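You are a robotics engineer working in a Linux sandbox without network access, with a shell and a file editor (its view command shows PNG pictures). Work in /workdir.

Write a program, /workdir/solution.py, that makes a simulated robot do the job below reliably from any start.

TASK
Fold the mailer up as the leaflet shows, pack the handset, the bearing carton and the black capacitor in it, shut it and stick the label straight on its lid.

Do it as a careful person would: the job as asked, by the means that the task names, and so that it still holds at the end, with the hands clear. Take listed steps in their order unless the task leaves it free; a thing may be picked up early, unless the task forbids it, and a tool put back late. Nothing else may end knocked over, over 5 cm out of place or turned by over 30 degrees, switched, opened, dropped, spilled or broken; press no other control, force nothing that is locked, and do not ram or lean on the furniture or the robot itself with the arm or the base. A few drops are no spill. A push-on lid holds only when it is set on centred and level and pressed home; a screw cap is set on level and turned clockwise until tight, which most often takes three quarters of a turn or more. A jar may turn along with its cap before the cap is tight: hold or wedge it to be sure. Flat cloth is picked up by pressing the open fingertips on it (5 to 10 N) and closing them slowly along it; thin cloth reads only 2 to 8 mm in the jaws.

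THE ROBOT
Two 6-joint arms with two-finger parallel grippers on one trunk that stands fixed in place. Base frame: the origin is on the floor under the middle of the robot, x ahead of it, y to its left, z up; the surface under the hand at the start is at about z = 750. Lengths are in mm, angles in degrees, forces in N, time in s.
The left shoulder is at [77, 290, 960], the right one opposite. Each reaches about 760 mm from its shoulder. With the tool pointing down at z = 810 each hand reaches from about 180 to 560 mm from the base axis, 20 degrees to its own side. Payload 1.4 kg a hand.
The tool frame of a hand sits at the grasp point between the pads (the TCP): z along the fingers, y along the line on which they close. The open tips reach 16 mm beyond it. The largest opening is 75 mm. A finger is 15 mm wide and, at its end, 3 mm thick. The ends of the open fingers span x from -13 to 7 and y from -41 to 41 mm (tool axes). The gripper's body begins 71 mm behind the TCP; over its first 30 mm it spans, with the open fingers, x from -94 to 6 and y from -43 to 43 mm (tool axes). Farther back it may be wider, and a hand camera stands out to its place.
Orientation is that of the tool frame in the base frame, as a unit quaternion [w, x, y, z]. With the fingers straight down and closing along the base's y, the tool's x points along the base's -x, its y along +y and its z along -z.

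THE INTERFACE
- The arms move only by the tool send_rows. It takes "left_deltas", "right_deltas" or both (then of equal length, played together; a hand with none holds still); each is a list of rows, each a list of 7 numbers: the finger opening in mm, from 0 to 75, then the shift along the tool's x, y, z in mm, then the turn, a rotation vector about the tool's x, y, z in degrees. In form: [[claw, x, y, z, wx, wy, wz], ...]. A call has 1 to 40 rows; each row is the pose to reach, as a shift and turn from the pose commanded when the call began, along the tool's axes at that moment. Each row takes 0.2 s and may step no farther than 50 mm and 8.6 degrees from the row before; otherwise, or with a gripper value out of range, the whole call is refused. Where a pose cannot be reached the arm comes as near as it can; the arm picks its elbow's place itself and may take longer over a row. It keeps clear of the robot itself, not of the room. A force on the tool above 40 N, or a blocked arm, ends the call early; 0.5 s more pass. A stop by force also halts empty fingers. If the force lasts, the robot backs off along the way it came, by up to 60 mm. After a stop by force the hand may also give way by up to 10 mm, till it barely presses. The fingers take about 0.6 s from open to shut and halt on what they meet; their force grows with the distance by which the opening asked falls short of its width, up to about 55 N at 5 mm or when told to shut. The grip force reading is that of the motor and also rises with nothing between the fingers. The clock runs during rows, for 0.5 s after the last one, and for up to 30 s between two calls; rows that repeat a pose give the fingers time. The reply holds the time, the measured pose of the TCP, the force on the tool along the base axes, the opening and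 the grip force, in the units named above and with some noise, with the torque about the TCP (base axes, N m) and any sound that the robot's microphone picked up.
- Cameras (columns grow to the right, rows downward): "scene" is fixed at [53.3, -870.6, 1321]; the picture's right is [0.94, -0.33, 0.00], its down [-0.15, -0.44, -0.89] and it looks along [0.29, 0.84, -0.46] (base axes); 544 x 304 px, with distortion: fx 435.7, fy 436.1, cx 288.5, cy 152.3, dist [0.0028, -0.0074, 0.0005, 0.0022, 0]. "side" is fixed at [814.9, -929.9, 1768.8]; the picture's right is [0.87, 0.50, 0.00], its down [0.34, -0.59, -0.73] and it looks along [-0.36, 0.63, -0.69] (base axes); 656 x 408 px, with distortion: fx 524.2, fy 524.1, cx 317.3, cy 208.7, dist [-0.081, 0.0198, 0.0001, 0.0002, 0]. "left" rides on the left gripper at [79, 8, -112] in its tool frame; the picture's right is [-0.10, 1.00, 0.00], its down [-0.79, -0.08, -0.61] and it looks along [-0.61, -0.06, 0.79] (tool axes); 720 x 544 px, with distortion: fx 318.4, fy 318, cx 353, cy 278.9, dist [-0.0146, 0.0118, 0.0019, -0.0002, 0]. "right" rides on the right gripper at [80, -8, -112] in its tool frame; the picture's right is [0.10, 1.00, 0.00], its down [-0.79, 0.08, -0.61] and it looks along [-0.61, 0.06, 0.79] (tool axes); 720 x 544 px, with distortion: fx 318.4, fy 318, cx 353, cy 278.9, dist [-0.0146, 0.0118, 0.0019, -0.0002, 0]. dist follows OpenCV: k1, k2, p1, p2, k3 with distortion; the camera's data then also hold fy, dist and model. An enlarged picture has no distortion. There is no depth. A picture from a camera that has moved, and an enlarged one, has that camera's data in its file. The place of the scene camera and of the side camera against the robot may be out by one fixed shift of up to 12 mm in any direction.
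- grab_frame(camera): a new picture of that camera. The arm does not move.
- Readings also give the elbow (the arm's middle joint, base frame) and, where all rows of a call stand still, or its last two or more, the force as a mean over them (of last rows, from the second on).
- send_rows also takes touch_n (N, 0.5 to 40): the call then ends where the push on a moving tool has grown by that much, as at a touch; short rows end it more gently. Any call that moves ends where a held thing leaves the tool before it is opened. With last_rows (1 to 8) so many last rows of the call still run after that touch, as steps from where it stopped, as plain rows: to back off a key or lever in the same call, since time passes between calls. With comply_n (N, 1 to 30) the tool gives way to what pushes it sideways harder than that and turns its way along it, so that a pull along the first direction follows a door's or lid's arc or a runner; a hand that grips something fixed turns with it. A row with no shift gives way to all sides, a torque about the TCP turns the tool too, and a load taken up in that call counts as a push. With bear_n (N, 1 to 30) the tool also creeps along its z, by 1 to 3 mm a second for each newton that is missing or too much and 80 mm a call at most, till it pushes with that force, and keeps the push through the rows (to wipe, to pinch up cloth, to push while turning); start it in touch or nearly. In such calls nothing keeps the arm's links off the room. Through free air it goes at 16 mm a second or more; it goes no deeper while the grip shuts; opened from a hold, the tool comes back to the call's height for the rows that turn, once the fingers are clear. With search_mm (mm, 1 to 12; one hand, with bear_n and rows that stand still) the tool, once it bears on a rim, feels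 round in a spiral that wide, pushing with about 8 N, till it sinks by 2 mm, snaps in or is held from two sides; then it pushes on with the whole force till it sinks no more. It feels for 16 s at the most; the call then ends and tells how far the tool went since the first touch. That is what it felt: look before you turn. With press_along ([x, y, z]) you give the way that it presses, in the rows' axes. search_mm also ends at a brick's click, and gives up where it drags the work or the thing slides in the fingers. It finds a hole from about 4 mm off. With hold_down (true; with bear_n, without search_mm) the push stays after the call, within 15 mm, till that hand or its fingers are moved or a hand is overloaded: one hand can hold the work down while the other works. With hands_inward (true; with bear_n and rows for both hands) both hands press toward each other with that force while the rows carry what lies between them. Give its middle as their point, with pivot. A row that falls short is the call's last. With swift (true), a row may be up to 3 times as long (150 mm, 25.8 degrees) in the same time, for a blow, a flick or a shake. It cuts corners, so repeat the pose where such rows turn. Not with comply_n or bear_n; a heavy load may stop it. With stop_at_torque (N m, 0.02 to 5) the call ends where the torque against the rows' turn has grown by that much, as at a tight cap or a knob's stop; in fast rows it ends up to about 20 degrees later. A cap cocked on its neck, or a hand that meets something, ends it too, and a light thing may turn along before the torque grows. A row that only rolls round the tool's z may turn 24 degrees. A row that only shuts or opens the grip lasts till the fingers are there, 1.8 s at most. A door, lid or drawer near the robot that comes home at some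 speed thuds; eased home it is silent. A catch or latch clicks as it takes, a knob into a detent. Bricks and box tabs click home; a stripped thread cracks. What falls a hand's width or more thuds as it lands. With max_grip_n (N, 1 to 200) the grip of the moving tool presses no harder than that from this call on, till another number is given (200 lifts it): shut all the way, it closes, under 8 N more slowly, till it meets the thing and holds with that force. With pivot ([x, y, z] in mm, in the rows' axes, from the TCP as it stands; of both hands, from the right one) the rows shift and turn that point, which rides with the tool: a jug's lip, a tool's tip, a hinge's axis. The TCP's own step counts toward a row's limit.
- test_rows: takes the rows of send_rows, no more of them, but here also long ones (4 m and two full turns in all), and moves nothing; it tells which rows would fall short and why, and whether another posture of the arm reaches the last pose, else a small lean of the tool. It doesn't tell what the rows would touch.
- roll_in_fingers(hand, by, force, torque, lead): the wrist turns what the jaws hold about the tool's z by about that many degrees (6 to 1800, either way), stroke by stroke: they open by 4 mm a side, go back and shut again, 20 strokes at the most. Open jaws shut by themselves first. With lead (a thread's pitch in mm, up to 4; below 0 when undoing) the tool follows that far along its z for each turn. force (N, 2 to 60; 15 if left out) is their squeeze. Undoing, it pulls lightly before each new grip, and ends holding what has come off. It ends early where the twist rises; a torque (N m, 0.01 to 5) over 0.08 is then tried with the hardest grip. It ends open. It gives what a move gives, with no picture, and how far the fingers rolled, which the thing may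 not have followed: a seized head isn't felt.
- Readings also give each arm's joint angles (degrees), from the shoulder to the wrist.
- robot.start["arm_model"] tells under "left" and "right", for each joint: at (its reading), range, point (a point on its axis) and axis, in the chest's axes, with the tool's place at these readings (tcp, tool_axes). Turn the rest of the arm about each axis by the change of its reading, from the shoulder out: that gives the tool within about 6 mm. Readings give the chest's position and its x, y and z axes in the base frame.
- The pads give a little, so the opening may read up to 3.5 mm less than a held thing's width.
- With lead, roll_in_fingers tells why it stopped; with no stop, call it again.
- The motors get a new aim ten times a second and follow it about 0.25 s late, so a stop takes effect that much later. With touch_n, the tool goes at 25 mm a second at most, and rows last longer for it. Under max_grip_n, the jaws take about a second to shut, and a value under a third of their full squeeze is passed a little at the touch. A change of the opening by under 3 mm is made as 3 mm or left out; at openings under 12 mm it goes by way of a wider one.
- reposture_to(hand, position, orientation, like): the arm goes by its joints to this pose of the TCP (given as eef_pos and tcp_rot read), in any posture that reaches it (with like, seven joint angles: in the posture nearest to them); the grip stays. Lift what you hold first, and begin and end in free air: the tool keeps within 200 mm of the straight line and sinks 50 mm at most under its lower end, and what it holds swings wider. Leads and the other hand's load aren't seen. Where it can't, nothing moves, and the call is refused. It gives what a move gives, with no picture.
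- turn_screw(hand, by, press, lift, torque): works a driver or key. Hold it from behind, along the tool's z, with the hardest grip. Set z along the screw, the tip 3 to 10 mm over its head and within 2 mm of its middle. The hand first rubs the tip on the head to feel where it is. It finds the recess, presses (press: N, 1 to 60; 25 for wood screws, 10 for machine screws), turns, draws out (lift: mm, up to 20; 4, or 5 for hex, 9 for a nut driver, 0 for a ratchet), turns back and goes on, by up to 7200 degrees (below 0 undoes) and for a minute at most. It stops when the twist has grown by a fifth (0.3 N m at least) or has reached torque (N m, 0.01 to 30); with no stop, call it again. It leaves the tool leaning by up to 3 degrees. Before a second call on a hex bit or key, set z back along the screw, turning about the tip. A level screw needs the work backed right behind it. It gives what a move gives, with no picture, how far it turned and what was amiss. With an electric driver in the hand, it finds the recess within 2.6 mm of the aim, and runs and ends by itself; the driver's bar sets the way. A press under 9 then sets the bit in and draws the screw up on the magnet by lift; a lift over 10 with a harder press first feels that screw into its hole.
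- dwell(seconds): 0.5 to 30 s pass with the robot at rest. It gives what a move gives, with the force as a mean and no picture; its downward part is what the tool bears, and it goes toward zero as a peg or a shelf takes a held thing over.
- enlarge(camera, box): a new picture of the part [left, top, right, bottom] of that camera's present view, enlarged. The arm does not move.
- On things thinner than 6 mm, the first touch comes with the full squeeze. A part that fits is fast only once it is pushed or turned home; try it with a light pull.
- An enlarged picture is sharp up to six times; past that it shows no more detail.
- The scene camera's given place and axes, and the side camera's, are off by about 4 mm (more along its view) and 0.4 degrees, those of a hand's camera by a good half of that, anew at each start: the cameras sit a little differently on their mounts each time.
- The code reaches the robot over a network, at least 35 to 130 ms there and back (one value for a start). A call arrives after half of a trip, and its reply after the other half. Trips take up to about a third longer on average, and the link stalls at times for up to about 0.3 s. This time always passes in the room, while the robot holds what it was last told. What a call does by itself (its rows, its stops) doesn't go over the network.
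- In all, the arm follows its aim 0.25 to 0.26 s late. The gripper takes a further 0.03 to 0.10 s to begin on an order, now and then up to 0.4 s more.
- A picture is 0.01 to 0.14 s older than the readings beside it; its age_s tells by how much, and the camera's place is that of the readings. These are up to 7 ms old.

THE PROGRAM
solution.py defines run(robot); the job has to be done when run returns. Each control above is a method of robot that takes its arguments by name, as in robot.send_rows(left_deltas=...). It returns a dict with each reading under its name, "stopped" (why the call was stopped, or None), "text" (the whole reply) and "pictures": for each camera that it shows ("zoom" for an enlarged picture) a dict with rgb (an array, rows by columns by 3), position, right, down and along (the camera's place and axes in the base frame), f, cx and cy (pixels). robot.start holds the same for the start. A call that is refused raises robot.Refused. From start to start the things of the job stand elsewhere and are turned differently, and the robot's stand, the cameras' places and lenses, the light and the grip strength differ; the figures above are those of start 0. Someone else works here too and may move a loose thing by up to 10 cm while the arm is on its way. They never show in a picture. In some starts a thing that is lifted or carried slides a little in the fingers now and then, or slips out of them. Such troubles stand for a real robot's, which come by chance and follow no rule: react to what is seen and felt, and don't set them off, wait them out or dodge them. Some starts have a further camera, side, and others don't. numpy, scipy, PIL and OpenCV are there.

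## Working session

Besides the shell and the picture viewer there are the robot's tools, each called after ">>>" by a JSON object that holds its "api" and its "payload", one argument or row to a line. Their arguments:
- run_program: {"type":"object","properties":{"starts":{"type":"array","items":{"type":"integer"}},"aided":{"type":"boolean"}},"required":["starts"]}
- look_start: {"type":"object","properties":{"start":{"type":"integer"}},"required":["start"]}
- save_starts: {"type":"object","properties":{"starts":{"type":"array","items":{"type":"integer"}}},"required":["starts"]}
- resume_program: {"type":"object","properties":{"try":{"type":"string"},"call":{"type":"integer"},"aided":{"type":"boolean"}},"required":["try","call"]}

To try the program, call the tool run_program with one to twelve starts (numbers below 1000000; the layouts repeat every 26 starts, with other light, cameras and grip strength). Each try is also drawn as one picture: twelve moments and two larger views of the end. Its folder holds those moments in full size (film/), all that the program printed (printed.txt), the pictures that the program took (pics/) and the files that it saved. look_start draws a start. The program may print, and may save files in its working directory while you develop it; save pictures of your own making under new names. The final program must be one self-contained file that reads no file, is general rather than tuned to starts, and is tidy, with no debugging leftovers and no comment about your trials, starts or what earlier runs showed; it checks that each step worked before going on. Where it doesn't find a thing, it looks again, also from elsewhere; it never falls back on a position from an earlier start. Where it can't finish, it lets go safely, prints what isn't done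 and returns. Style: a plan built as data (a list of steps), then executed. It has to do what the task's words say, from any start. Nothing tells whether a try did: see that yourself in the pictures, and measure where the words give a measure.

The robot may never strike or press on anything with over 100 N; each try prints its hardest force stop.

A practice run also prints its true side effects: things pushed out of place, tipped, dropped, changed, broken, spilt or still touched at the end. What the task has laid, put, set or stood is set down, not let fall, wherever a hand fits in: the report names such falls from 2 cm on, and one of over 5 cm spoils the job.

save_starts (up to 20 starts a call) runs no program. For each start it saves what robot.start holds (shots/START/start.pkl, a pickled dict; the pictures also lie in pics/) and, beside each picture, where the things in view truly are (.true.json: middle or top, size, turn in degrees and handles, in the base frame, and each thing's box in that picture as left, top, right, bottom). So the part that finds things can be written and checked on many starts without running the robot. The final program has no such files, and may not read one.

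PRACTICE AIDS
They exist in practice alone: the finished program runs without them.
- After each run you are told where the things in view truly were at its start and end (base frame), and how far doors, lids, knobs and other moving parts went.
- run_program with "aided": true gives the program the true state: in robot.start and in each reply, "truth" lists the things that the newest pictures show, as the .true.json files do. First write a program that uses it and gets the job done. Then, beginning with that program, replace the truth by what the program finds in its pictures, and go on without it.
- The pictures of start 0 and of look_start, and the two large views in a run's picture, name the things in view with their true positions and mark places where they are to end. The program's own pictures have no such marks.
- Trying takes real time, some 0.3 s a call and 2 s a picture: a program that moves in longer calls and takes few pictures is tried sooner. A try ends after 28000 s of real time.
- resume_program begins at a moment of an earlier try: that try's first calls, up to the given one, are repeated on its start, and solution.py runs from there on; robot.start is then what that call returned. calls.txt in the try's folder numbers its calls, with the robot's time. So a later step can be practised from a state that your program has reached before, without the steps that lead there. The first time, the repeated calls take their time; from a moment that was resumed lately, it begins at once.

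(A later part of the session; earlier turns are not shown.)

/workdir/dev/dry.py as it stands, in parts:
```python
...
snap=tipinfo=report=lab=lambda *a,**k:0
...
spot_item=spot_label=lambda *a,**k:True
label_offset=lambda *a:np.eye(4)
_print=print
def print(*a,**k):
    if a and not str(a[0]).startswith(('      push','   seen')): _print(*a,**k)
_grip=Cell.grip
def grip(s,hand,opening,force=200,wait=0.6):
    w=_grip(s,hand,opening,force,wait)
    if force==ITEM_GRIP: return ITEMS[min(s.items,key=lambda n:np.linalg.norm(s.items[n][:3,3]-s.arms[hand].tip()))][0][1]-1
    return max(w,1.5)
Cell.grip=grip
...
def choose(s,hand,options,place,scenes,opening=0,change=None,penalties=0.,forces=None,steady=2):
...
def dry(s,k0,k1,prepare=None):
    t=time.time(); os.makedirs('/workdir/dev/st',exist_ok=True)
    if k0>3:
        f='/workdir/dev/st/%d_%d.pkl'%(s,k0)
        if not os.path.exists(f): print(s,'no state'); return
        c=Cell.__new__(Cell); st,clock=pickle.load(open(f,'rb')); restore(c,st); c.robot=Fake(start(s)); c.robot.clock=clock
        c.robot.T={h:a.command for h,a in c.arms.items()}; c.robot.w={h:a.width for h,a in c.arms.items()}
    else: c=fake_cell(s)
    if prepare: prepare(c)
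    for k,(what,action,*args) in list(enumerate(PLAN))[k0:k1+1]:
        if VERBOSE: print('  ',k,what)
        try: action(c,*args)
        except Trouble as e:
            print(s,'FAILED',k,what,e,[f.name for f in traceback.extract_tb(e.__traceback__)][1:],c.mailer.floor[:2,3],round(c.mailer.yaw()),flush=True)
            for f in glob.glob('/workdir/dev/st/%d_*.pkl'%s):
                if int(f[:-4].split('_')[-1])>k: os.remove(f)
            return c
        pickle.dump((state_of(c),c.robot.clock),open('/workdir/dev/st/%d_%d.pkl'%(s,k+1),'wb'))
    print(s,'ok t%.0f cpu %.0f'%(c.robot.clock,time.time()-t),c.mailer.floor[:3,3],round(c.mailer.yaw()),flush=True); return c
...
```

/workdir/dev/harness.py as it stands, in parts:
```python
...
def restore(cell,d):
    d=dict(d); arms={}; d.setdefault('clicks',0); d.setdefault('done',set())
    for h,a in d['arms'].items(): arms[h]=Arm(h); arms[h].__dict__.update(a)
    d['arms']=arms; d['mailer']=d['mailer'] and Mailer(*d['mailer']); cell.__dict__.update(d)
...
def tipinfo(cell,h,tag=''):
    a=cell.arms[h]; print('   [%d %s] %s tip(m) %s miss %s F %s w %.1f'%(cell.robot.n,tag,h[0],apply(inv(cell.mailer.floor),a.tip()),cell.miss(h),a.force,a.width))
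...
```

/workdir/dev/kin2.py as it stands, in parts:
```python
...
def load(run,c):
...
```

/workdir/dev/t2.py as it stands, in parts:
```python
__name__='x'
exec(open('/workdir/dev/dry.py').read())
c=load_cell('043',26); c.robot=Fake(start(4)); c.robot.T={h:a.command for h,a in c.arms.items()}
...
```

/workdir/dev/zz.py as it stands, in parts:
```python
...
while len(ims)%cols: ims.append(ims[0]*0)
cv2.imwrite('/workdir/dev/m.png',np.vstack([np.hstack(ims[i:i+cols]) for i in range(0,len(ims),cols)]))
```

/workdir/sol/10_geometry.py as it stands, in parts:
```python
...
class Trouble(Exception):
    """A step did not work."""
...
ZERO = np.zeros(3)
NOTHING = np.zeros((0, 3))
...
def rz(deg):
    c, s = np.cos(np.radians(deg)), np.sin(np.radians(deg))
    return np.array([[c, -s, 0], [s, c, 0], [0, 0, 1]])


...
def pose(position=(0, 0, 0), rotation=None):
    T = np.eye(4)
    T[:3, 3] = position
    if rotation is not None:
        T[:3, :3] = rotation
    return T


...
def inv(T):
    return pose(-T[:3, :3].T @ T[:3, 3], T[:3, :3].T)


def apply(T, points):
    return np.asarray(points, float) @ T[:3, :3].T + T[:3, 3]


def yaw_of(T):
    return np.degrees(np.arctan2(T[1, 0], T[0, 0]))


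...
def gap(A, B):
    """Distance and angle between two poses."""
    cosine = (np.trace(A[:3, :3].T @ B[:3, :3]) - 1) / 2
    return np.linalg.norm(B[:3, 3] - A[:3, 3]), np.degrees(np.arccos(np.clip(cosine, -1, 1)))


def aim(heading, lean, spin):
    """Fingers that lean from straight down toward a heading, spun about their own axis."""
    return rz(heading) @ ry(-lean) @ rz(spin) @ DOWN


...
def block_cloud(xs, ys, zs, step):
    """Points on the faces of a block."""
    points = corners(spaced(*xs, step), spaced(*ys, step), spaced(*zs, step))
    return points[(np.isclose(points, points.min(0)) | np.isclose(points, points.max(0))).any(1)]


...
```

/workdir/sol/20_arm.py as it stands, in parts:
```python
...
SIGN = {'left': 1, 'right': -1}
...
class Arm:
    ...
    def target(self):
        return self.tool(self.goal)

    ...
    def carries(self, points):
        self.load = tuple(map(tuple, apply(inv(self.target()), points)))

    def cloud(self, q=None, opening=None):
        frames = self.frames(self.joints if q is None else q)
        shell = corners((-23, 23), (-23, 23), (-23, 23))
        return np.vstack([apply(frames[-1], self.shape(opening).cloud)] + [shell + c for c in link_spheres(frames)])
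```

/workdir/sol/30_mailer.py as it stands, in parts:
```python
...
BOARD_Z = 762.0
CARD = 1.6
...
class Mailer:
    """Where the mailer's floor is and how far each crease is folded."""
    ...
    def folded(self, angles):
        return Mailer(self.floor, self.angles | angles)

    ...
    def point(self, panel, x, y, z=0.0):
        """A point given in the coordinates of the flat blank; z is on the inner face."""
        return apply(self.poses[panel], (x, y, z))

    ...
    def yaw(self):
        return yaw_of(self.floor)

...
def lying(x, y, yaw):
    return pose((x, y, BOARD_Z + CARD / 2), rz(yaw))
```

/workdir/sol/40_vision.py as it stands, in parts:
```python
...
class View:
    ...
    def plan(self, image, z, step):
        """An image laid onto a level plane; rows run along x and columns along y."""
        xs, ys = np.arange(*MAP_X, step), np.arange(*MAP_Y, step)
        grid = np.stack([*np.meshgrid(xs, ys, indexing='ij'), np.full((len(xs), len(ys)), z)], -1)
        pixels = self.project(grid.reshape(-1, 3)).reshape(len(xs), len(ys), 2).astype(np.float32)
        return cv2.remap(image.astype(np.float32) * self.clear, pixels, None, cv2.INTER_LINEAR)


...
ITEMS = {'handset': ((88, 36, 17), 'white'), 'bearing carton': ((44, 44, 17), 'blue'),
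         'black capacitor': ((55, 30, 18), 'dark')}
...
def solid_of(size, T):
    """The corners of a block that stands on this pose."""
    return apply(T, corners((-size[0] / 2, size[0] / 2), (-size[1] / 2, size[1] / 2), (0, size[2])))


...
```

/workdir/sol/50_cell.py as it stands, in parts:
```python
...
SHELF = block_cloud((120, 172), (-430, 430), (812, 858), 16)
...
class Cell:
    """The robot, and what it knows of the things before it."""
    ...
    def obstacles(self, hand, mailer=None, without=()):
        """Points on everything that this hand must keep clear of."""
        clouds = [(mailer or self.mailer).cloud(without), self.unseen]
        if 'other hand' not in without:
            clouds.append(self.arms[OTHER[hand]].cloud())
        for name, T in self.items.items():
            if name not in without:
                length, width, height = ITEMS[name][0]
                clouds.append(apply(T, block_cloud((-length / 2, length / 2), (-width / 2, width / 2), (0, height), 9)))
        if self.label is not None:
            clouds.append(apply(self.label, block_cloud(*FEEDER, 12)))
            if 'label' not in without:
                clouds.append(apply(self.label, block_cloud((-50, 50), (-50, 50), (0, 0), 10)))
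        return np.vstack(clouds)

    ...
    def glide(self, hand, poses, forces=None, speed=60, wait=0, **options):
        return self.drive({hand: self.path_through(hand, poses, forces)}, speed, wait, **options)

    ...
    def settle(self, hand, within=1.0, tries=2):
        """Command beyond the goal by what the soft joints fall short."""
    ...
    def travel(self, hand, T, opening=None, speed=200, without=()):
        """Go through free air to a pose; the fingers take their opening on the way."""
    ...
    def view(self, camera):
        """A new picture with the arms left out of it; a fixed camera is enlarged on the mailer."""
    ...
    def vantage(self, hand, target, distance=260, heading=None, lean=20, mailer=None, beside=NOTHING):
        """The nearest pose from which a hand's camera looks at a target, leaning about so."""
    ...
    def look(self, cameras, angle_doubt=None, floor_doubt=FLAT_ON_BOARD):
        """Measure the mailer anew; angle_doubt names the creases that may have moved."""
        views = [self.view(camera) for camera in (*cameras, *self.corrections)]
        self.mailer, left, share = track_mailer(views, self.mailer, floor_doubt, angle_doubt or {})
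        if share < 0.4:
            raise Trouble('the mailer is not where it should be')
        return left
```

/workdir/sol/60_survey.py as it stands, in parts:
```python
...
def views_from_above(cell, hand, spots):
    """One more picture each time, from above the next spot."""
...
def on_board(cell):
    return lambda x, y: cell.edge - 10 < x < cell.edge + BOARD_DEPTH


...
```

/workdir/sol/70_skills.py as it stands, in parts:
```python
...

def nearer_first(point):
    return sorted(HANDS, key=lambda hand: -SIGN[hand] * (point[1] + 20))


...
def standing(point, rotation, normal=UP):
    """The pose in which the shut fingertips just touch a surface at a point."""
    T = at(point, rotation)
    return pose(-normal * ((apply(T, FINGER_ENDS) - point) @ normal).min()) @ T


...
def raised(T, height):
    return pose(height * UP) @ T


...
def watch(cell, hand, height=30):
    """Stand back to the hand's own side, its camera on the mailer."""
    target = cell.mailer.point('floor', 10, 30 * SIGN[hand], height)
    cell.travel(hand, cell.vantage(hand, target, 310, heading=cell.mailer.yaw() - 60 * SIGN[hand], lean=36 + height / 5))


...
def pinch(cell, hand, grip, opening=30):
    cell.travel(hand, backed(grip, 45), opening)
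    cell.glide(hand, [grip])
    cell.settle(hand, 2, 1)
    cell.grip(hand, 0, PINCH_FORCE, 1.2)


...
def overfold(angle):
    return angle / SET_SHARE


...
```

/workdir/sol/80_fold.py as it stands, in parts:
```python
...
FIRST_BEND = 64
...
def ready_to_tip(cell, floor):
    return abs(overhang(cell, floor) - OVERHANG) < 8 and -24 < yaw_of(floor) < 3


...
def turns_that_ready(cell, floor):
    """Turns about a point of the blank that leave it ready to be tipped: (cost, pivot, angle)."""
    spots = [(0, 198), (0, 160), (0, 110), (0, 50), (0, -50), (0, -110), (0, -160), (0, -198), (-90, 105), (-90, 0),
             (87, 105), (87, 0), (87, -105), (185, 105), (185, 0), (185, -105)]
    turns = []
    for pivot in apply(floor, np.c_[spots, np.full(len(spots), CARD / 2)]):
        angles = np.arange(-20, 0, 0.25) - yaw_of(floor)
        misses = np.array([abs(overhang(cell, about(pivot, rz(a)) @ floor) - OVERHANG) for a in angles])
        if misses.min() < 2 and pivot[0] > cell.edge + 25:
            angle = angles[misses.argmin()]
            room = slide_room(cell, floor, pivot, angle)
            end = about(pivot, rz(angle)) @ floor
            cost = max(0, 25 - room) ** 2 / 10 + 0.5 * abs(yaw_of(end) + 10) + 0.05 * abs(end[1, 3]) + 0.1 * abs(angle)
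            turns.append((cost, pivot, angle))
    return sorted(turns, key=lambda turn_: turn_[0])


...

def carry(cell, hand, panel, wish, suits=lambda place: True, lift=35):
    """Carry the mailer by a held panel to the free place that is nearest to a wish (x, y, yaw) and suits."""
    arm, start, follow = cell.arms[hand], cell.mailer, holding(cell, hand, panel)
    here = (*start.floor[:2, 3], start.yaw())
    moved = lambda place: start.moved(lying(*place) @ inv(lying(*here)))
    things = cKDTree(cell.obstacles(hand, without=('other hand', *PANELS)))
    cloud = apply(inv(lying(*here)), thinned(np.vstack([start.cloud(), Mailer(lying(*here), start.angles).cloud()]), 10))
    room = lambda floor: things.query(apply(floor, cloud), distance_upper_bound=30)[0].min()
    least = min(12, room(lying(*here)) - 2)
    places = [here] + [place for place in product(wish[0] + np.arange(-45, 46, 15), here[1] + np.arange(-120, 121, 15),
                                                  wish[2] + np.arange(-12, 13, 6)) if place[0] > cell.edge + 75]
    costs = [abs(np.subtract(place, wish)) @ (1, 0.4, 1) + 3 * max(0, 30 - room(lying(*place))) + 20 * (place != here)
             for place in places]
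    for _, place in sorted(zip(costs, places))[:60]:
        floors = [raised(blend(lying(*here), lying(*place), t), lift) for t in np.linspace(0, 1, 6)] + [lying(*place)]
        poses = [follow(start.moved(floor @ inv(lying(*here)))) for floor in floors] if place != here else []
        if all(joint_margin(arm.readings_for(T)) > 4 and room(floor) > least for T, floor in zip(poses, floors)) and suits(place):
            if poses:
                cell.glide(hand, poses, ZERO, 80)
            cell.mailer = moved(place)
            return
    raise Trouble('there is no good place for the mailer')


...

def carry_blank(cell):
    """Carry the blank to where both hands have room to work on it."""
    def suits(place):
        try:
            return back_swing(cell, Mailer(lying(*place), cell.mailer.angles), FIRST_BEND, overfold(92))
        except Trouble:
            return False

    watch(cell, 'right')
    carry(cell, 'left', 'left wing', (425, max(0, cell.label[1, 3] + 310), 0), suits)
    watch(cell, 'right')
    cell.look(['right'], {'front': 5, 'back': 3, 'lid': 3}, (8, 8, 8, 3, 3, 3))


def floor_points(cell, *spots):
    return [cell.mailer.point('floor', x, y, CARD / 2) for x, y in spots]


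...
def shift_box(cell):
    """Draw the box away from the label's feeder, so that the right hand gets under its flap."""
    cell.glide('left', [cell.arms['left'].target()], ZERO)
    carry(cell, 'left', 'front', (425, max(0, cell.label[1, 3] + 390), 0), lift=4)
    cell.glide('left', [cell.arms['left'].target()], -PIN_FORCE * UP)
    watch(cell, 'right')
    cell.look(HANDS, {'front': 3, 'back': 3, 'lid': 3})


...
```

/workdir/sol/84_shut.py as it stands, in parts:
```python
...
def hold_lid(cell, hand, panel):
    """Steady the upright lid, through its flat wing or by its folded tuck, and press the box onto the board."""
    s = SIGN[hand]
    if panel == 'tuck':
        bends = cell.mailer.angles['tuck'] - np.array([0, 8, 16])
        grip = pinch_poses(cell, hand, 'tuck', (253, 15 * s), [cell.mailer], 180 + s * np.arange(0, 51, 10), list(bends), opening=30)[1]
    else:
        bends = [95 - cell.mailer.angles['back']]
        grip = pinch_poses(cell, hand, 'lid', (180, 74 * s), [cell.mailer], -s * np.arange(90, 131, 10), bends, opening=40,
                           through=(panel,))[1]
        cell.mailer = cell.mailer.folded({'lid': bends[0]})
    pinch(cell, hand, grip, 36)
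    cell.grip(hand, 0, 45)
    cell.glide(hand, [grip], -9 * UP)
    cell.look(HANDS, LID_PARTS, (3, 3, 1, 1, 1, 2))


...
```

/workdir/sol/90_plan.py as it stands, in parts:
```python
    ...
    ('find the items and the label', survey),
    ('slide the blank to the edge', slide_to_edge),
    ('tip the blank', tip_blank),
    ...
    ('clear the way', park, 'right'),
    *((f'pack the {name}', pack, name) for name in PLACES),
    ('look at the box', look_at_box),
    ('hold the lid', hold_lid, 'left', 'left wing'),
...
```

```bash
cd /workdir; cat > /tmp/t.py <<'E'
__name__='x'
exec(open('/workdir/dev/dry.py').read())
im=np.full((2*430,5*370,3),255,np.uint8)
import sys
for j,s in enumerate(map(int,sys.argv[2:])):
  for i,k in enumerate(map(int,sys.argv[1].split(','))):
    f='dev/st/%d_%d.pkl'%(s,k)
    if not os.path.exists(f): continue
    c=Cell.__new__(Cell); restore(c,pickle.load(open(f,'rb'))[0])
    P=c.obstacles('left',without=('other hand',))
    uv=lambda p:(int(j*370+180-p[1]*.35),int(i*230+260-p[0]*.35))
    for p in np.vstack([P,SHELF]): cv2.circle(im,uv(p),1,(40,110,190),-1)
    cv2.line(im,uv((c.edge,500)),uv((c.edge,-500)),(0,160,0)); cv2.putText(im,'%d:%d e%d L%d,%d M%d,%d,%d'%(s,k,c.edge,*c.label[:2,3],*c.mailer.floor[:2,3],c.mailer.yaw()),(j*370+10,i*230+225),0,.5,(0,0,0))
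cv2.imwrite('dev/m.png',im[:700])
E
OMP_NUM_THREADS=1 python3 /tmp/t.py 4,8,19 3 15 17 7 2; for s in $(seq 0 25); do python3 - <<E
import json,glob
T={}
for f in glob.glob('/workdir/shots/$s/pics/*.true.json'):
    for t in json.load(open(f))['things']: T[t['name']]=t
print($s,[round(v) for v in T['label']['centre'][:2]],[round(v) for v in T['mailer']['centre'][:2]],round(T['mailer']['yaw']+90),end=' | ')
E
done
```

```text
0 [377, -410] [337, -90] 0 | 1 [427, -368] [387, -48] 0 | 2 [477, -260] [437, 60] 0 | 3 [377, -360] [337, -40] 0 | 4 [477, -310] [437, 10] 0 | 5 [427, -410] [387, -90] 0 | 6 [427, -260] [387, 60] 0 | 7 [377, -410] [324, -119] 16 | 8 [477, -360] [437, -40] 0 | 9 [527, -310] [487, 10] 0 | 10 [477, -410] [465, -100] 36 | 11 [377, -260] [337, 60] 0 | 12 [427, -460] [468, -72] -71 | 13 [427, -360] [387, -40] 0 | 14 [477, -310] [437, 10] 0 | 15 [427, -360] [387, -40] 0 | 16 [427, -360] [387, -40] 0 | 17 [427, -310] [387, 10] 0 | 18 [427, -310] [387, 10] 0 | 19 [477, -410] [437, -90] 0 | 20 [427, -460] [396, -135] 27 | 21 [427, -310] [387, 10] 0 | 22 [527, -310] [487, 10] 0 | 23 [427, -310] [460, -66] 65 | 24 [527, -310] [487, 10] 0 | 25 [477, -310] [437, 10] 0 | 
```

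View /workdir/dev/m.png

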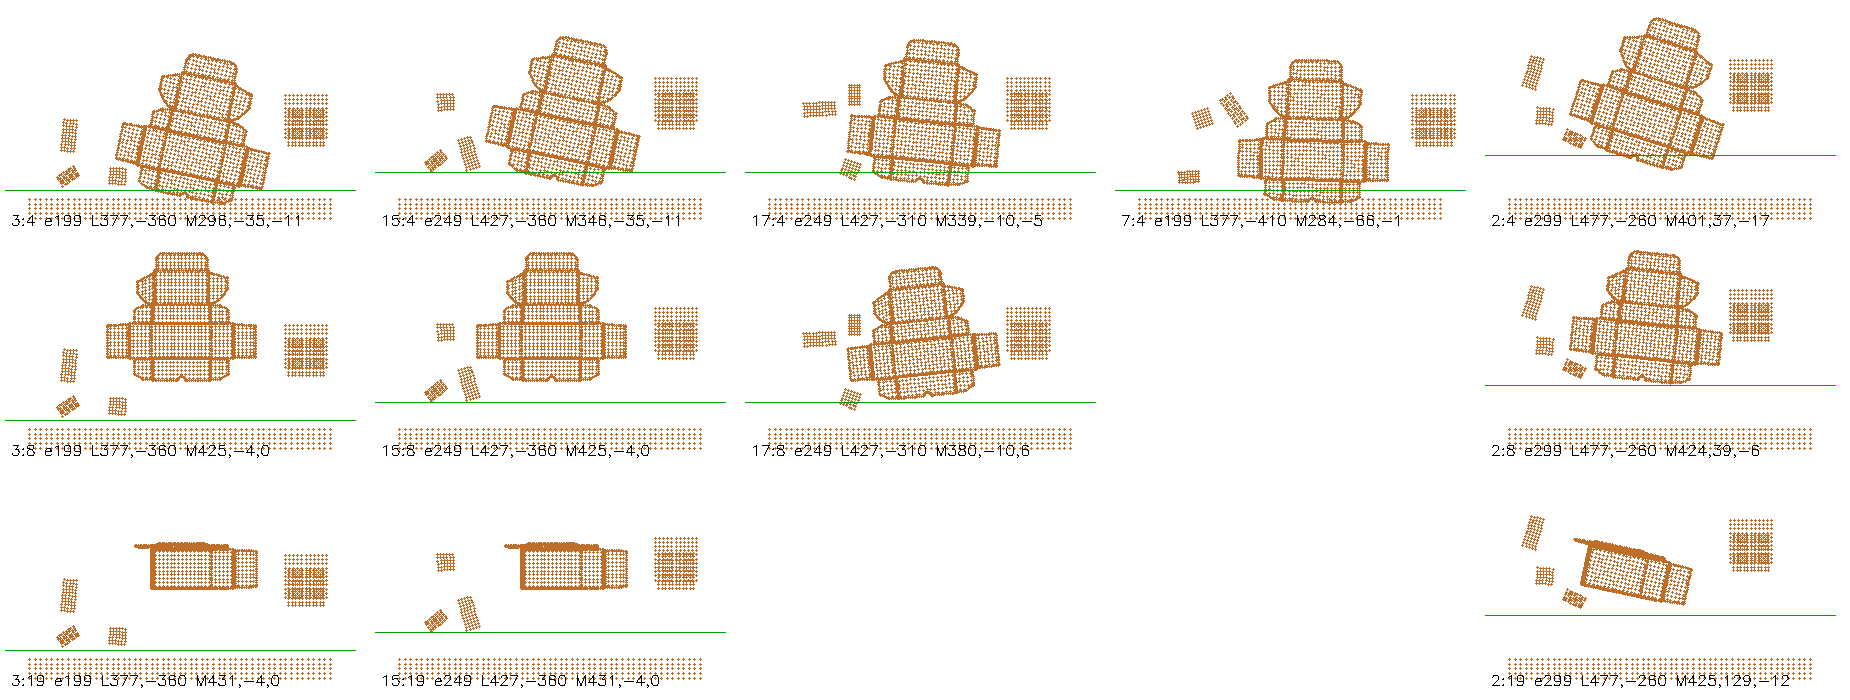

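```bash
cd /workdir; cat > sol/82_pack.py <<'E'
# ---------------------------------------------------------------------------- packing

# Where an item is set down in the box, and the y to which it is then slid: by the walls the open hand has no room.
PLACES = {'bearing carton': (-5, -14, -46), 'black capacitor': (-4, 17, 49), 'handset': (1, 5, 5)}
ITEM_GRIP = 11
OVER_WALL, OVER_ITEMS = 85, 32
UNDER_LID = (30, 36)      # the leans with which the hand clears the upright lid


def footprint(name, T):
    length, width, _ = ITEMS[name][0]
    return apply(T, block_cloud((-length / 2, length / 2), (-width / 2, width / 2), (0, 0), 8))


def plan_transfer(cell, name, start, place, lift, leans=range(-30, 41, 6)):
    """The left hand's poses above and at an item's start, and above and at its place."""
    (length, width, _), _ = ITEMS[name]
    turns = [pose(rotation=rz(angle)) for angle in range(0, 360, 90 if length == width else 180)]
    grips = list(product(leans, (0, -length / 8, length / 8)))
    options = [(start @ turn_ @ grip, place @ pose(rotation=rz(flip)) @ grip)
               for lean, shift in grips for grip in [standing((shift, 0, 4), aim(0, lean, 0))]
               for turn_, flip in product(turns, (0, 180))]
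    penalties = np.repeat([abs(lean) / 20 + abs(shift) / 4 for lean, shift in grips], len(options) // len(grips))
    return cell.choose('left', options, lambda option, k: raised(option[k // 2], lift * (1 - k % 2)),
                       [cell.obstacles('left', without=(name,))] * 4, [width + 30, width + 30, width, width + 4], penalties=penalties)


def around(point, radius):
    return lambda x, y: np.hypot(x - point[0], y - point[1]) < radius


def find_again(cell, name):
    """Look for an item from where the hand is, and else from above its surroundings; gives how far it has moved."""
    last = cell.items[name][:2, 3]
    if not spot_item(cell, name, [cell.view('left')], around(last, 40)):
        spots = last + [(0, 0), (60, 80), (0, -100), (-60, 100), (100, 0)]
        if not any(spot_item(cell, name, views, on_board(cell)) for views in views_from_above(cell, 'left', spots)):
            raise Trouble(f'the {name} is not to be seen')
    return np.linalg.norm(cell.items[name][:2, 3] - last)


def transfer(cell, name, place, lift):
    """Pick an item up and set it down in a place."""
    arm, size = cell.arms['left'], ITEMS[name][0]
    poses = plan_transfer(cell, name, cell.items[name], place, lift)
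    for _ in range(4):
        cell.travel('left', raised(poses[1], OVER_WALL), size[1] + 26)
        moved = find_again(cell, name)
        poses = plan_transfer(cell, name, cell.items[name], place, lift)
        if moved < 12 and gap(arm.target(), poses[0])[1] < 20:
            break
    cell.travel('left', raised(poses[1], 30))
    cell.glide('left', [raised(poses[1], 3)])
    cell.settle('left')
    cell.glide('left', [poses[1]])
    if abs(cell.grip('left', 0, ITEM_GRIP, 1.6) - size[1] + 1) > 4:
        raise Trouble(f'the {name} is not in the fingers')
    snap(cell, 'gripped', ('left',)); tipinfo(cell, 'left')
    arm.carries(solid_of(size, cell.items[name]))
    cell.glide('left', [raised(poses[1], OVER_ITEMS)], ZERO, 100)
    cell.travel('left', poses[2], speed=140, without=(name,))
    cell.items[name] = place
    cell.settle('left', 2, 1)
    cell.glide('left', [raised(poses[3], 24)])
    cell.settle('left')
    cell.glide('left', [raised(poses[3], -3)], speed=30, wait=0.2)
    snap(cell, 'set down', ('left',)); tipinfo(cell, 'left')
    arm.load = ()
    cell.grip('left', size[1] + 6)
    cell.glide('left', [poses[2]], ZERO, 90)


def set_aside(cell, name, beside=NOTHING):
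    """Take an item to a free place on the board, where it lies well for packing."""
    things = cKDTree(np.vstack([cell.obstacles('left', without=(name, 'other hand')), beside])[:, :2])
    places = [pose((x, y, BOARD_Z), rz(yaw)) for x, y, yaw in product(range(330, 481, 30), range(180, 481, 30), (60, 90, 120))]
    room = lambda T: min(things.query(footprint(name, T)[:, :2])[0].min(), T[0, 3] - cell.edge - 20, 55)
    for place in sorted(places, key=lambda T: abs(T[:2, 3] - (410, 300)).sum() / 20 - room(T))[:25]:
        if possible(plan_transfer, cell, name, place, place, OVER_WALL, UNDER_LID[1:]) \
                and possible(plan_transfer, cell, name, cell.items[name], place, OVER_ITEMS):
            return transfer(cell, name, place, OVER_ITEMS)
    raise Trouble(f'there is no free place for the {name}')


def clear_space(cell):
    """Set aside the items that lie where the blank is to be folded."""
    blank = Mailer(lying(*work_place(cell))).cloud()
    for name in ITEMS:
        if cKDTree(blank[:, :2]).query(footprint(name, cell.items[name])[:, :2])[0].min() < 15:
            set_aside(cell, name, blank)


def in_box_frame(cell, name):
    return apply(inv(cell.mailer.floor), footprint(name, cell.items[name]))[:, :2]


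def packed(cell, name):
    """Whether an item was last seen on the box's floor, clear of where the lid's flaps go in."""
    return (abs(in_box_frame(cell, name)).max(0) < (54, 77)).all()


def look_into_box(cell, name):
    middle = cell.mailer.point('floor', 0, 0, CARD / 2)
    cell.travel('left', cell.vantage('left', middle, 260, heading=cell.mailer.yaw(), lean=10))
    if not spot_item(cell, name, [cell.view('left')], around(middle, 80), middle[2]):
        raise Trouble(f'the {name} is not in the box')
    print('   seen', apply(inv(cell.mailer.floor), cell.items[name][:3, 3]))


def put_in(cell, name):
    """Set an item down in the box; one that lies awkwardly is first turned on the board."""
    if not packed(cell, name):
        place = cell.mailer.floor @ pose((*PLACES[name][:2], CARD / 2))
        if not possible(plan_transfer, cell, name, cell.items[name], place, OVER_WALL):
            set_aside(cell, name)
        transfer(cell, name, place, OVER_WALL)
        look_into_box(cell, name)


def slide_over(cell, name):
    """Push an item toward its side wall with the shut fingertips."""
    goal = PLACES[name][2]
    s = np.sign(goal)
    for _ in range(3):
        points = in_box_frame(cell, name)
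        (x, y), side = points.mean(0), s * (s * points[:, 1]).min()
        if s * (goal - y) < 5:
            return
        tips = [cell.mailer.point('floor', x + 3, at_y, 5) for at_y in (side - 13 * s, side + goal - y - 4 * s)]
        rotations = [aim(cell.mailer.yaw(), lean, 0) for lean in range(18, 43, 6)]
        above, beside, pushed = cell.choose('left', rotations, lambda R, k: raised(standing(tips[k // 2], R), OVER_WALL * (k == 0)),
                                            [cell.obstacles('left', without=(name,))] * 3)
        cell.travel('left', above, 0)
        cell.glide('left', [raised(beside, 22)])
        cell.settle('left', 2, 1)
        cell.glide('left', [beside, pushed], speed=40)
        cell.settle('left', 2, 1)
        cell.glide('left', [beside, above], ZERO, 90)
        look_into_box(cell, name)
    raise Trouble(f'the {name} does not slide over')
E
python3 - <<'E'
def sub(f,a,b,n=1):
    s=open(f).read(); assert s.count(a)>=1,(f,a); open(f,'w').write(s.replace(a,b) if n==0 else s.replace(a,b,n))
sub('sol/70_skills.py',"def nearer_first(point):",'''def possible(plan, *args):
    """Whether a way to do something can be planned."""
    with suppress(Trouble):
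        return bool(plan(*args))


def nearer_first(point):''')
sub('sol/80_fold.py',"-24 < yaw_of(floor) < 3","-24 < yaw_of(floor) < -4")
sub('sol/80_fold.py',"np.arange(-20, 0, 0.25)","np.arange(-20, -7, 0.25)")
s=open('sol/80_fold.py').read(); a=s.index('def carry_blank'); b=s.index('def floor_points')
s=s[:a]+'''def work_place(cell):
    """Where both hands have room to work on the blank: x, y and yaw."""
    return 425, max(0, cell.label[1, 3] + 310), 0


def carry_blank(cell):
    suits = lambda place: possible(back_swing, cell, Mailer(lying(*place), cell.mailer.angles), FIRST_BEND, overfold(92))
    watch(cell, 'right')
    carry(cell, 'left', 'left wing', work_place(cell), suits)
    watch(cell, 'right')
    cell.look(['right'], {'front': 5, 'back': 3, 'lid': 3}, (8, 8, 8, 3, 3, 3))


'''+s[b:]
open('sol/80_fold.py','w').write(s)
sub('sol/80_fold.py',"(425, max(0, cell.label[1, 3] + 390), 0), lift=4)","(425, max(0, cell.label[1, 3] + 390), 0), lambda place: place[1] > cell.label[1, 3] + 380, 4)")
sub('sol/80_fold.py',"wish, suits=lambda place: True, lift=35):","wish, suits, lift=35):")
sub('sol/80_fold.py',"here[1] + np.arange(-120, 121, 15)","wish[1] + np.arange(-120, 121, 15)")
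sub('sol/90_plan.py',"    *((f'pack the {name}', pack, name) for name in PLACES),\n","""    ('pack the carton', put_in, 'bearing carton'),
    ('slide the carton over', slide_over, 'bearing carton'),
    ('pack the capacitor', put_in, 'black capacitor'),
    ('slide the capacitor over', slide_over, 'black capacitor'),
    ('pack the handset', put_in, 'handset'),
""")
sub('sol/90_plan.py',"    ('slide the blank to the edge'","    ('clear the space', clear_space),\n    ('slide the blank to the edge'")
sub('dev/dry.py',"label_offset=lambda *a:np.eye(4)","""label_offset=lambda *a:np.eye(4)
_lib=look_into_box
def look_into_box(c,n):
    import inspect
    if inspect.stack()[1].function=='slide_over': c.items[n]=c.mailer.floor@pose((PLACES[n][0],PLACES[n][2],.8))
    _lib(c,n)
_aside=set_aside
def set_aside(c,n,*a):
    p=c.items[n][:2,3]; _aside(c,n,*a); print('    aside',n,bool(a),p,c.items[n][:2,3],round(yaw_of(c.items[n])))""")
E
rm dev/st/*; (OMP_NUM_THREADS=1 python3 dev/dry.py 3 50 $(seq 0 2 25) > dev/d0.txt 2>&1 &) ; (OMP_NUM_THREADS=1 python3 dev/dry.py 3 50 $(seq 1 2 25) > dev/d1.txt 2>&1 &); sleep 200; cat dev/d0.txt dev/d1.txt | cut -c1-260
```

```text
    aside handset False [257. 289.] [420. 300.] 60
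0 FAILED 31 hold the lid the left hand has no room for its work ['hold_lid', 'pinch_poses', 'choose', 'choose'] [431.4 -15. ] 0
    aside black capacitor True [346. 245.] [420. 450.] 60
2 FAILED 31 hold the lid the left hand has no room for its work ['hold_lid', 'pinch_poses', 'choose', 'choose'] [424.9 130. ] 0
4 FAILED 31 hold the lid the left hand has no room for its work ['hold_lid', 'pinch_poses', 'choose', 'choose'] [424.9  80. ] 0
    aside handset True [478. 202.] [480. 360.] 120
1 ok t763 cpu 78 [424.9  22.  762.8] 0
    aside black capacitor False [239. 320.] [480. 300.] 60
3 ok t772 cpu 75 [424.9  30.  762.8] 0
```

```bash
cd /workdir; OMP_NUM_THREADS=1 timeout 100 python3 dev/dry.py 31 31 0 2 4 2>&1 | cut -c1-260 | head -22;  OMP_NUM_THREADS=1 timeout 100 python3 dev/dry.py 31 37 1 2>&1 | cut -c1-260 | head -32
```

```text
   31 hold the lid
      scene 0 allowed 10 reach 8 room 8 ['h-89 l80 s175 r9 m9', 'h-86 l50 s-7 r9 m41', 'h-87 l60 s-6 r7 m30', 'h-88 l70 s-5 r7 m20']
      scene 1 allowed 10 reach 8 room 0 ['h-88 l70 s175 r2 m3', 'h-87 l60 s174 r1 m9', 'h-86 l50 s173 r0 m11', 'h-90 l90 s-5 r-0 m8']
      scene 2 allowed 10 reach 8 room 8 ['h-88 l70 s175 r30 m3', 'h-87 l60 s174 r30 m9', 'h-86 l50 s173 r30 m11', 'h-90 l90 s-5 r21 m8']
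0 FAILED 31 hold the lid the left hand has no room for its work ['hold_lid', 'pinch_poses', 'choose', 'choose'] [431.4 -15. ] 0
   31 hold the lid
      scene 0 allowed 10 reach 5 room 5 ['h-86 l50 s-7 r9 m20', 'h-87 l60 s-6 r7 m10', 'h-88 l70 s175 r7 m4', 'h-87 l60 s174 r7 m16']
      scene 1 allowed 10 reach 6 room 0 ['h-88 l70 s175 r2 m19', 'h-87 l60 s174 r1 m28', 'h-86 l50 s173 r0 m35', 'h-88 l70 s-5 r-1 m10']
      scene 2 allowed 10 reach 6 room 6 ['h-88 l70 s175 r30 m19', 'h-87 l60 s174 r30 m28', 'h-86 l50 s173 r30 m35', 'h-88 l70 s-5 r14 m10']
2 FAILED 31 hold the lid the left hand has no room for its work ['hold_lid', 'pinch_poses', 'choose', 'choose'] [424.9 130. ] 0
   31 hold the lid
      scene 0 allowed 10 reach 6 room 6 ['h-86 l50 s-7 r9 m31', 'h-87 l60 s-6 r7 m24', 'h-88 l70 s-5 r7 m13', 'h-88 l70 s175 r7 m19']
      scene 1 allowed 10 reach 8 room 1 ['h-89 l80 s175 r4 m8', 'h-88 l70 s175 r2 m18', 'h-87 l60 s174 r1 m28', 'h-86 l50 s173 r0 m30']
      scene 2 allowed 10 reach 8 room 8 ['h-89 l80 s175 r30 m8', 'h-88 l70 s175 r30 m18', 'h-87 l60 s174 r30 m28', 'h-86 l50 s173 r30 m30']
4 FAILED 31 hold the lid the left hand has no room for its work ['hold_lid', 'pinch_poses', 'choose', 'choose'] [424.9  80. ] 0
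   31 hold the lid
     l h-89 l80 s175 r9 m8 | h-89 l80 s175 r4 m5 | h-89 l80 s175 r30 m5
   32 fold the tuck in
     r h90 l45 s-0 r20 m14 | h90 l45 s-0 r13 m23 | h90 l45 s-0 r29 m25 | h90 l45 s-0 r28 m29 | h90 l45 s-0 r25 m32 | h90 l45 s-0 r30 m36 | h90 l45 s-0 r30 m39 | h90 l45 s-0 r30 m43 | h90 l45 s-0 r30 m46
   33 fold the right wing in
     r h90 l70 s0 r21 m18 | h90 l70 s0 r14 m19 | h90 l70 s0 r30 m19 | h90 l70 s0 r30 m19 | h60 l82 s0 r30 m21 | h60 l82 s0 r30 m19 | h60 l82 s0 r27 m18 | h60 l82 s0 r30 m18 | h60 l82 s0 r27 m18 | h60 l82 s0 r24 m19 | h60 l82 s0 r11 m21
   34 let go of the lid
   35 hold the lid
     r h53 l74 s70 r19 m25 | h53 l74 s70 r15 m34 | h53 l74 s70 r17 m34
   36 fold the left wing in
     l h-90 l70 s-0 r24 m16 | h-90 l70 s-0 r14 m18 | h-90 l70 s-0 r30 m18 | h-90 l70 s-0 r30 m18 | h-60 l82 s-0 r30 m24 | h-60 l82 s-0 r30 m21 | h-60 l82 s-0 r27 m20 | h-60 l82 s-0 r30 m19 | h-60 l82 s-0 r27 m19 | h-60 l82 s-0 r24 m19 | h-60 l82 s-0 r11 m21
   37 let go of the lid
1 ok t623 cpu 16 [424.9  22.  762.8] 0
```

```bash
cd /workdir; pkill -f dev/dry.py; cat dev/d0.txt dev/d1.txt | cut -c1-200; python3 - <<'E'
def sub(f,a,b,n=1):
    s=open(f).read(); assert s.count(a)>=1,(f,a); open(f,'w').write(s.replace(a,b) if n==0 else s.replace(a,b,n))
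sub('sol/84_shut.py',"""    s = SIGN[hand]
    if panel == 'tuck':""","""    s, opening = SIGN[hand], 36 if panel == 'tuck' else 58
    if panel == 'tuck':""")
sub('sol/84_shut.py',"list(bends), opening=30)[1]","list(bends),\n                           opening=opening)[1]")
sub('sol/84_shut.py',"bends, opening=40,","bends, opening=opening,")
sub('sol/84_shut.py',"pinch(cell, hand, grip, 36)","pinch(cell, hand, grip, opening)")
sub('sol/84_shut.py',"-s * np.arange(90, 131, 10)","-s * np.arange(90, 141, 10)")
E
OMP_NUM_THREADS=1 timeout 100 python3 dev/dry.py 31 31 0 2 4 2>&1 | cut -c1-260 | head -22;
(OMP_NUM_THREADS=1 sh -c 'python3 dev/dry.py 31 50 0 2 4 1; python3 dev/dry.py 3 50 $(seq 6 2 25)' > dev/d0.txt 2>&1 &) ; (OMP_NUM_THREADS=1 python3 dev/dry.py 3 50 $(seq 5 2 25) > dev/d1.txt 2>&1 &)
```

```text
    aside handset False [257. 289.] [420. 300.] 60
0 FAILED 31 hold the lid the left hand has no room for its work ['hold_lid', 'pinch_poses', 'choose', 'choose'] [431.4 -15. ] 0
    aside black capacitor True [346. 245.] [420. 450.] 60
2 FAILED 31 hold the lid the left hand has no room for its work ['hold_lid', 'pinch_poses', 'choose', 'choose'] [424.9 130. ] 0
4 FAILED 31 hold the lid the left hand has no room for its work ['hold_lid', 'pinch_poses', 'choose', 'choose'] [424.9  80. ] 0
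6 FAILED 31 hold the lid the left hand has no room for its work ['hold_lid', 'pinch_poses', 'choose', 'choose'] [424.9 130. ] 0
    aside handset True [478. 202.] [480. 360.] 120
1 ok t763 cpu 78 [424.9  22.  762.8] 0
    aside black capacitor False [239. 320.] [480. 300.] 60
3 ok t772 cpu 75 [424.9  30.  762.8] 0
    aside bearing carton True [278. 113.] [420. 360.] 60
    aside black capacitor True [389. 250.] [330. 390.] 60
5 FAILED 31 hold the lid the left hand has no room for its work ['hold_lid', 'pinch_poses', 'choose', 'choose'] [431.4   0. ] 0
   31 hold the lid
     l h-86 l50 s173 r16 m18 | h-86 l50 s173 r9 m11 | h-86 l50 s173 r30 m11
0 ok t533 cpu 0 [431.4 -15.  762.8] 0
   31 hold the lid
     l h-87 l60 s174 r16 m16 | h-87 l60 s174 r10 m28 | h-87 l60 s174 r30 m28
2 ok t548 cpu 0 [424.9 130.  762.8] 0
   31 hold the lid
     l h-87 l60 s174 r16 m28 | h-87 l60 s174 r10 m28 | h-87 l60 s174 r30 m28
4 ok t523 cpu 0 [424.9  80.  762.8] 0
```

```bash
cd /workdir; sed -n '1,/^def track_mailer/p' sol/40_vision.py
```

```text
# ---------------------------------------------------------------------------- pictures

BOARD_TINT = np.array([-0.29, 0.07])    # log(red / green), log(green / blue)
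MAP_X, MAP_Y = (60, 900), (-620, 620)


def camera_pose(picture):
    axes = np.array([picture['right'], picture['down'], picture['along']]).T
    return pose(picture['position'], Rotation.from_matrix(axes).as_matrix())


class View:
    """A picture, its camera, and which pixels show card, board, white, blue and black."""

    def __init__(self, picture, camera=None, doubt=(1.0, 0.2)):
        self.camera = camera_pose(picture) if camera is None else camera
        self.doubt = doubt
        self.focal = np.array([picture['f'], picture.get('fy', picture['f'])])
        self.centre = np.array([picture['cx'], picture['cy']])
        self.lens = picture.get('dist', np.zeros(5))
        self.rgb = cv2.GaussianBlur(picture['rgb'].astype(np.float32), (0, 0), 0.7)
        self.size = np.array(self.rgb.shape[1::-1])
        self.clear = np.ones(self.rgb.shape[:2], np.uint8)
        logs = np.log(self.rgb + 4)
        tint = logs[..., :2] - logs[..., 1:]
        bright = self.rgb[..., 1]
        green = (tint[..., 0] < -0.18) & (abs(tint[..., 1] - BOARD_TINT[1]) < 0.17) & (bright > 50)
        level = 108.0
        if green.mean() > 0.02:
            tint -= np.median(tint[green], axis=0) - BOARD_TINT
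            level = np.median(bright[green])
        a, b = tint[..., 0], tint[..., 1]
        self.card = (a + b > 0.22) & (a > 0) & (bright > 0.4 * level)
        self.board = (a < -0.15) & (abs(b - BOARD_TINT[1]) < 0.2) & (bright > 0.35 * level)
        self.white = (abs(a) < 0.13) & (abs(a + b) < 0.2) & (bright > 1.35 * level)
        self.blue = b < -0.2
        self.thing = ~self.board & ~self.card
        self.dark = (bright < 0.8 * level) & self.thing & ~self.blue

    def project(self, points):
        """Pixels of points in the base frame; far off the picture for what is out of sight."""
        local = apply(inv(self.camera), points)
        x, y = (local[..., :2] / np.maximum(local[..., 2:], 5)).clip(-2, 2).T
        k1, k2, p1, p2 = self.lens[:4]
        r2 = x * x + y * y
        radial = 1 + k1 * r2 + k2 * r2 * r2
        bent = np.array([x * radial + 2 * p1 * x * y + p2 * (r2 + 2 * x * x),
                         y * radial + p1 * (r2 + 2 * y * y) + 2 * p2 * x * y]).T
        return bent * self.focal + self.centre

    def sample(self, image, pixels):
        return map_coordinates(image, [pixels[..., 1], pixels[..., 0]], order=1, output=np.float32)

    def sees(self, points):
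        return self.sample(self.clear, self.project(points)) > 0.99

    def hide(self, solids):
        """Leave out what these convex solids cover."""
        for solid in solids:
            if apply(inv(self.camera), solid)[:, 2].min() > 12:
                hull = cv2.convexHull(self.project(solid).round().astype(np.int32))
                cv2.fillConvexPoly(self.clear, hull, 0)
                cv2.polylines(self.clear, [hull], True, 0, 5)

    def plan(self, image, z, step):
        """An image laid onto a level plane; rows run along x and columns along y."""
        xs, ys = np.arange(*MAP_X, step), np.arange(*MAP_Y, step)
        grid = np.stack([*np.meshgrid(xs, ys, indexing='ij'), np.full((len(xs), len(ys)), z)], -1)
        pixels = self.project(grid.reshape(-1, 3)).reshape(len(xs), len(ys), 2).astype(np.float32)
        return cv2.remap(image.astype(np.float32) * self.clear, pixels, None, cv2.INTER_LINEAR)


def find_blank(views, yaws, step=5):
    """The rough place of the flat blank, from matching its shape to what looks like card."""
    evidence = sum(v.plan(v.card * 1.0 - v.board, BOARD_Z, step) for v in views).clip(-1, 1)
    half = 330 // step
    best = (-np.inf, None)
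    for yaw in yaws:
        shape = np.zeros((2 * half + 1, 2 * half + 1), np.uint8)
        for outline in OUTLINES.values():
            cells = (outline @ rz(yaw).T)[:, 1::-1] / step + half
            cv2.fillPoly(shape, [cells.round().astype(np.int32)], 1)
        template = 2.0 * shape - cv2.dilate(shape, np.ones((9, 9)))
        scores = cv2.filter2D(evidence, -1, template.astype(np.float32), borderType=cv2.BORDER_CONSTANT) / shape.sum()
        i, j = np.unravel_index(scores.argmax(), scores.shape)
        if scores[i, j] > best[0]:
            best = (scores[i, j], lying(MAP_X[0] + i * step, MAP_Y[0] + j * step, yaw))
    return best[1] if best[0] > 0.2 else None


def expected_edges(view, mailer):
    """The mailer's edges that a view should show: points, pixels, outward normals, panel, card behind."""
    eye = view.camera[:3, 3]
    points, beyond, panels = [], [], []
    for k, (name, T) in enumerate(mailer.poses.items()):
        local, outward = panel_edges(name)
        facing = unit(apply(inv(T), eye) - local.mean(0))[2]
        if abs(facing) > 0.1:
            local = local + UP * np.sign(facing) * CARD / 2
            points.append(apply(T, local))
            beyond.append(apply(T, local + 3.5 * outward))
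            panels.append(np.full(len(local), k))
    points, beyond, panels = np.vstack(points), np.vstack(beyond), np.concatenate(panels)
    keep = view.sees(points)
    points, beyond, panels = points[keep], beyond[keep], panels[keep]
    index = np.arange(len(points))
    faces = np.array([T[:3, 2] for T in mailer.poses.values()])
    shares = mailer.hits(eye, points)
    shares[panels, index] = np.inf
    behind = mailer.hits(eye, beyond)
    backed = np.isfinite(behind.min(0))
    alike = abs((faces[behind.argmin(0)] * faces[panels]).sum(1)) > 0.9
    keep = (shares.min(0) > 0.992) & ~(backed & alike)
    pixels = view.project(points)
    along = view.project(points + np.cross(beyond - points, faces[panels]) / 3.5) - pixels
    normals = along[:, ::-1] * (1, -1) / (np.linalg.norm(along, axis=1)[:, None] + 1e-9)
    normals *= np.sign(((view.project(beyond) - pixels) * normals).sum(1))[:, None]
    return [part[keep] for part in (points, pixels, normals, panels, backed)]


def edge_strengths(view, pixels, normals, backed, offsets):
    """How much each spot along each normal looks like the edge of a panel."""
    spots = pixels[:, None] + offsets[None, :, None] * normals[:, None]
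    ahead = normals[:, None] * 0.75
    jump = [view.sample(view.rgb[..., c], spots + ahead) - view.sample(view.rgb[..., c], spots - ahead) for c in range(3)]
    inner = view.sample(view.card, spots - 4 * ahead) > 0.5
    outer = view.sample(view.card, spots + 4 * ahead) > 0.5
    clear = view.sample(view.clear, spots + 4 * ahead) > 0.99
    return np.linalg.norm(jump, axis=0) * (inner & clear & (outer == backed[:, None]))


def fit_mailer(views, mailer, floor_doubt, angle_doubt, radii=(12, 8, 5, 3, 3)):
    """Fit the mailer and the cameras to the edges in the views.

    floor_doubt is (shift x, y, z, turn x, y, z); angle_doubt names the creases that may have moved.
    Returns the mailer, what doubt is left for each of those creases, and the share of edges found.
    """
    names = list(angle_doubt)
    doubt = np.r_[floor_doubt, [angle_doubt[n] for n in names], np.repeat([v.doubt for v in views], 3, axis=1).ravel()]
    moves = np.array([[n in lineage(panel) for n in names] for panel in PANELS], float)
    total = np.zeros(len(doubt))
    for radius in radii:
        rows, misses, weights = [], [], []
        for k, view in enumerate(views):
            points, pixels, normals, panels, backed = expected_edges(view, mailer)
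            offsets = np.arange(-radius, radius + 0.1, 0.5)
            strength = edge_strengths(view, pixels, normals, backed, offsets)
            peak = (np.minimum(strength, 40 + 0.2 * strength) * (1 - 0.4 * (offsets / radius) ** 2)).argmax(1)
            peak = peak.clip(1, len(offsets) - 2)
            before, top, after = (strength[np.arange(len(peak)), peak + d] for d in (-1, 0, 1))
            misses.append(offsets[peak] + (0.25 * (before - after) / np.minimum(before - 2 * top + after, -1e-3)).clip(-0.5, 0.5))
            weights.append((top > 9) * np.where(backed, 0.5, 1.0))
            pull = np.array([((view.project(points + d) - pixels) * normals).sum(1) for d in np.eye(3)]).T
            twist = lambda centre: np.radians(np.cross(points - centre, pull))
            row = np.zeros((len(points), len(doubt)))
            row[:, :6] = np.c_[pull, twist(mailer.floor[:3, 3])]
            for i, name in enumerate(names):
                centre, axis = mailer.hinge(name)
                row[:, 6 + i] = twist(centre) @ axis * moves[panels, i]
            first = 6 + len(names) + 6 * k
            row[:, first:first + 6] = -np.c_[pull, twist(view.camera[:3, 3])]
            rows.append(row)
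        rows, misses, weights = np.vstack(rows), np.concatenate(misses), np.concatenate(weights)
        step = np.zeros(len(doubt))
        for scale in np.geomspace(radius, radius / 5, 6):
            weighted = rows.T * weights / (1 + ((rows @ step - misses) / scale) ** 2) / max(1, radius / 4) ** 2
            certainty = weighted @ rows + np.diag(doubt ** -2.0)
            step = np.linalg.solve(certainty, weighted @ misses - total / doubt ** 2)
        total += step
        mailer = mailer.moved(pose(step[:3]) @ about(mailer.floor[:3, 3], turn(step[3:6])))
        mailer = mailer.folded({n: mailer.angles[n] + d for n, d in zip(names, step[6:])})
        for view, d in zip(views, step[6 + len(names):].reshape(-1, 6)):
            view.camera = pose(d[:3]) @ about(view.camera[:3, 3], turn(d[3:])) @ view.camera
    found = (weights > 0) & (abs(rows @ step - misses) < 1.5)
    left = np.sqrt(np.diag(np.linalg.inv(certainty)))[6:]
    return mailer, dict(zip(names, left)), found.sum() / max(len(found), 100)


def silhouette_score(view, mailer, step=4):
    """Pixels of card less pixels of other things that the mailer would cover."""
    cover = np.zeros(view.clear[::step, ::step].shape, np.uint8)
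    pixels = view.project(np.vstack([apply(T, OUTLINES[name]) for name, T in mailer.poses.items()]))
    ends = np.cumsum([len(outline) for outline in OUTLINES.values()])
    for polygon in np.split((pixels * 8 / step).astype(np.int32), ends[:-1]):
        cv2.fillPoly(cover, [polygon], 1, shift=3)
    card, clear = view.card[::step, ::step], view.clear[::step, ::step]
    size = (np.linalg.norm(view.camera[:3, 3] - mailer.floor[:3, 3]) / view.focal[0]) ** 2
    return size * np.sum((2.0 * card - 1)[(cover & clear) > 0])


def track_mailer(views, mailer, floor_doubt, angle_doubt):
```

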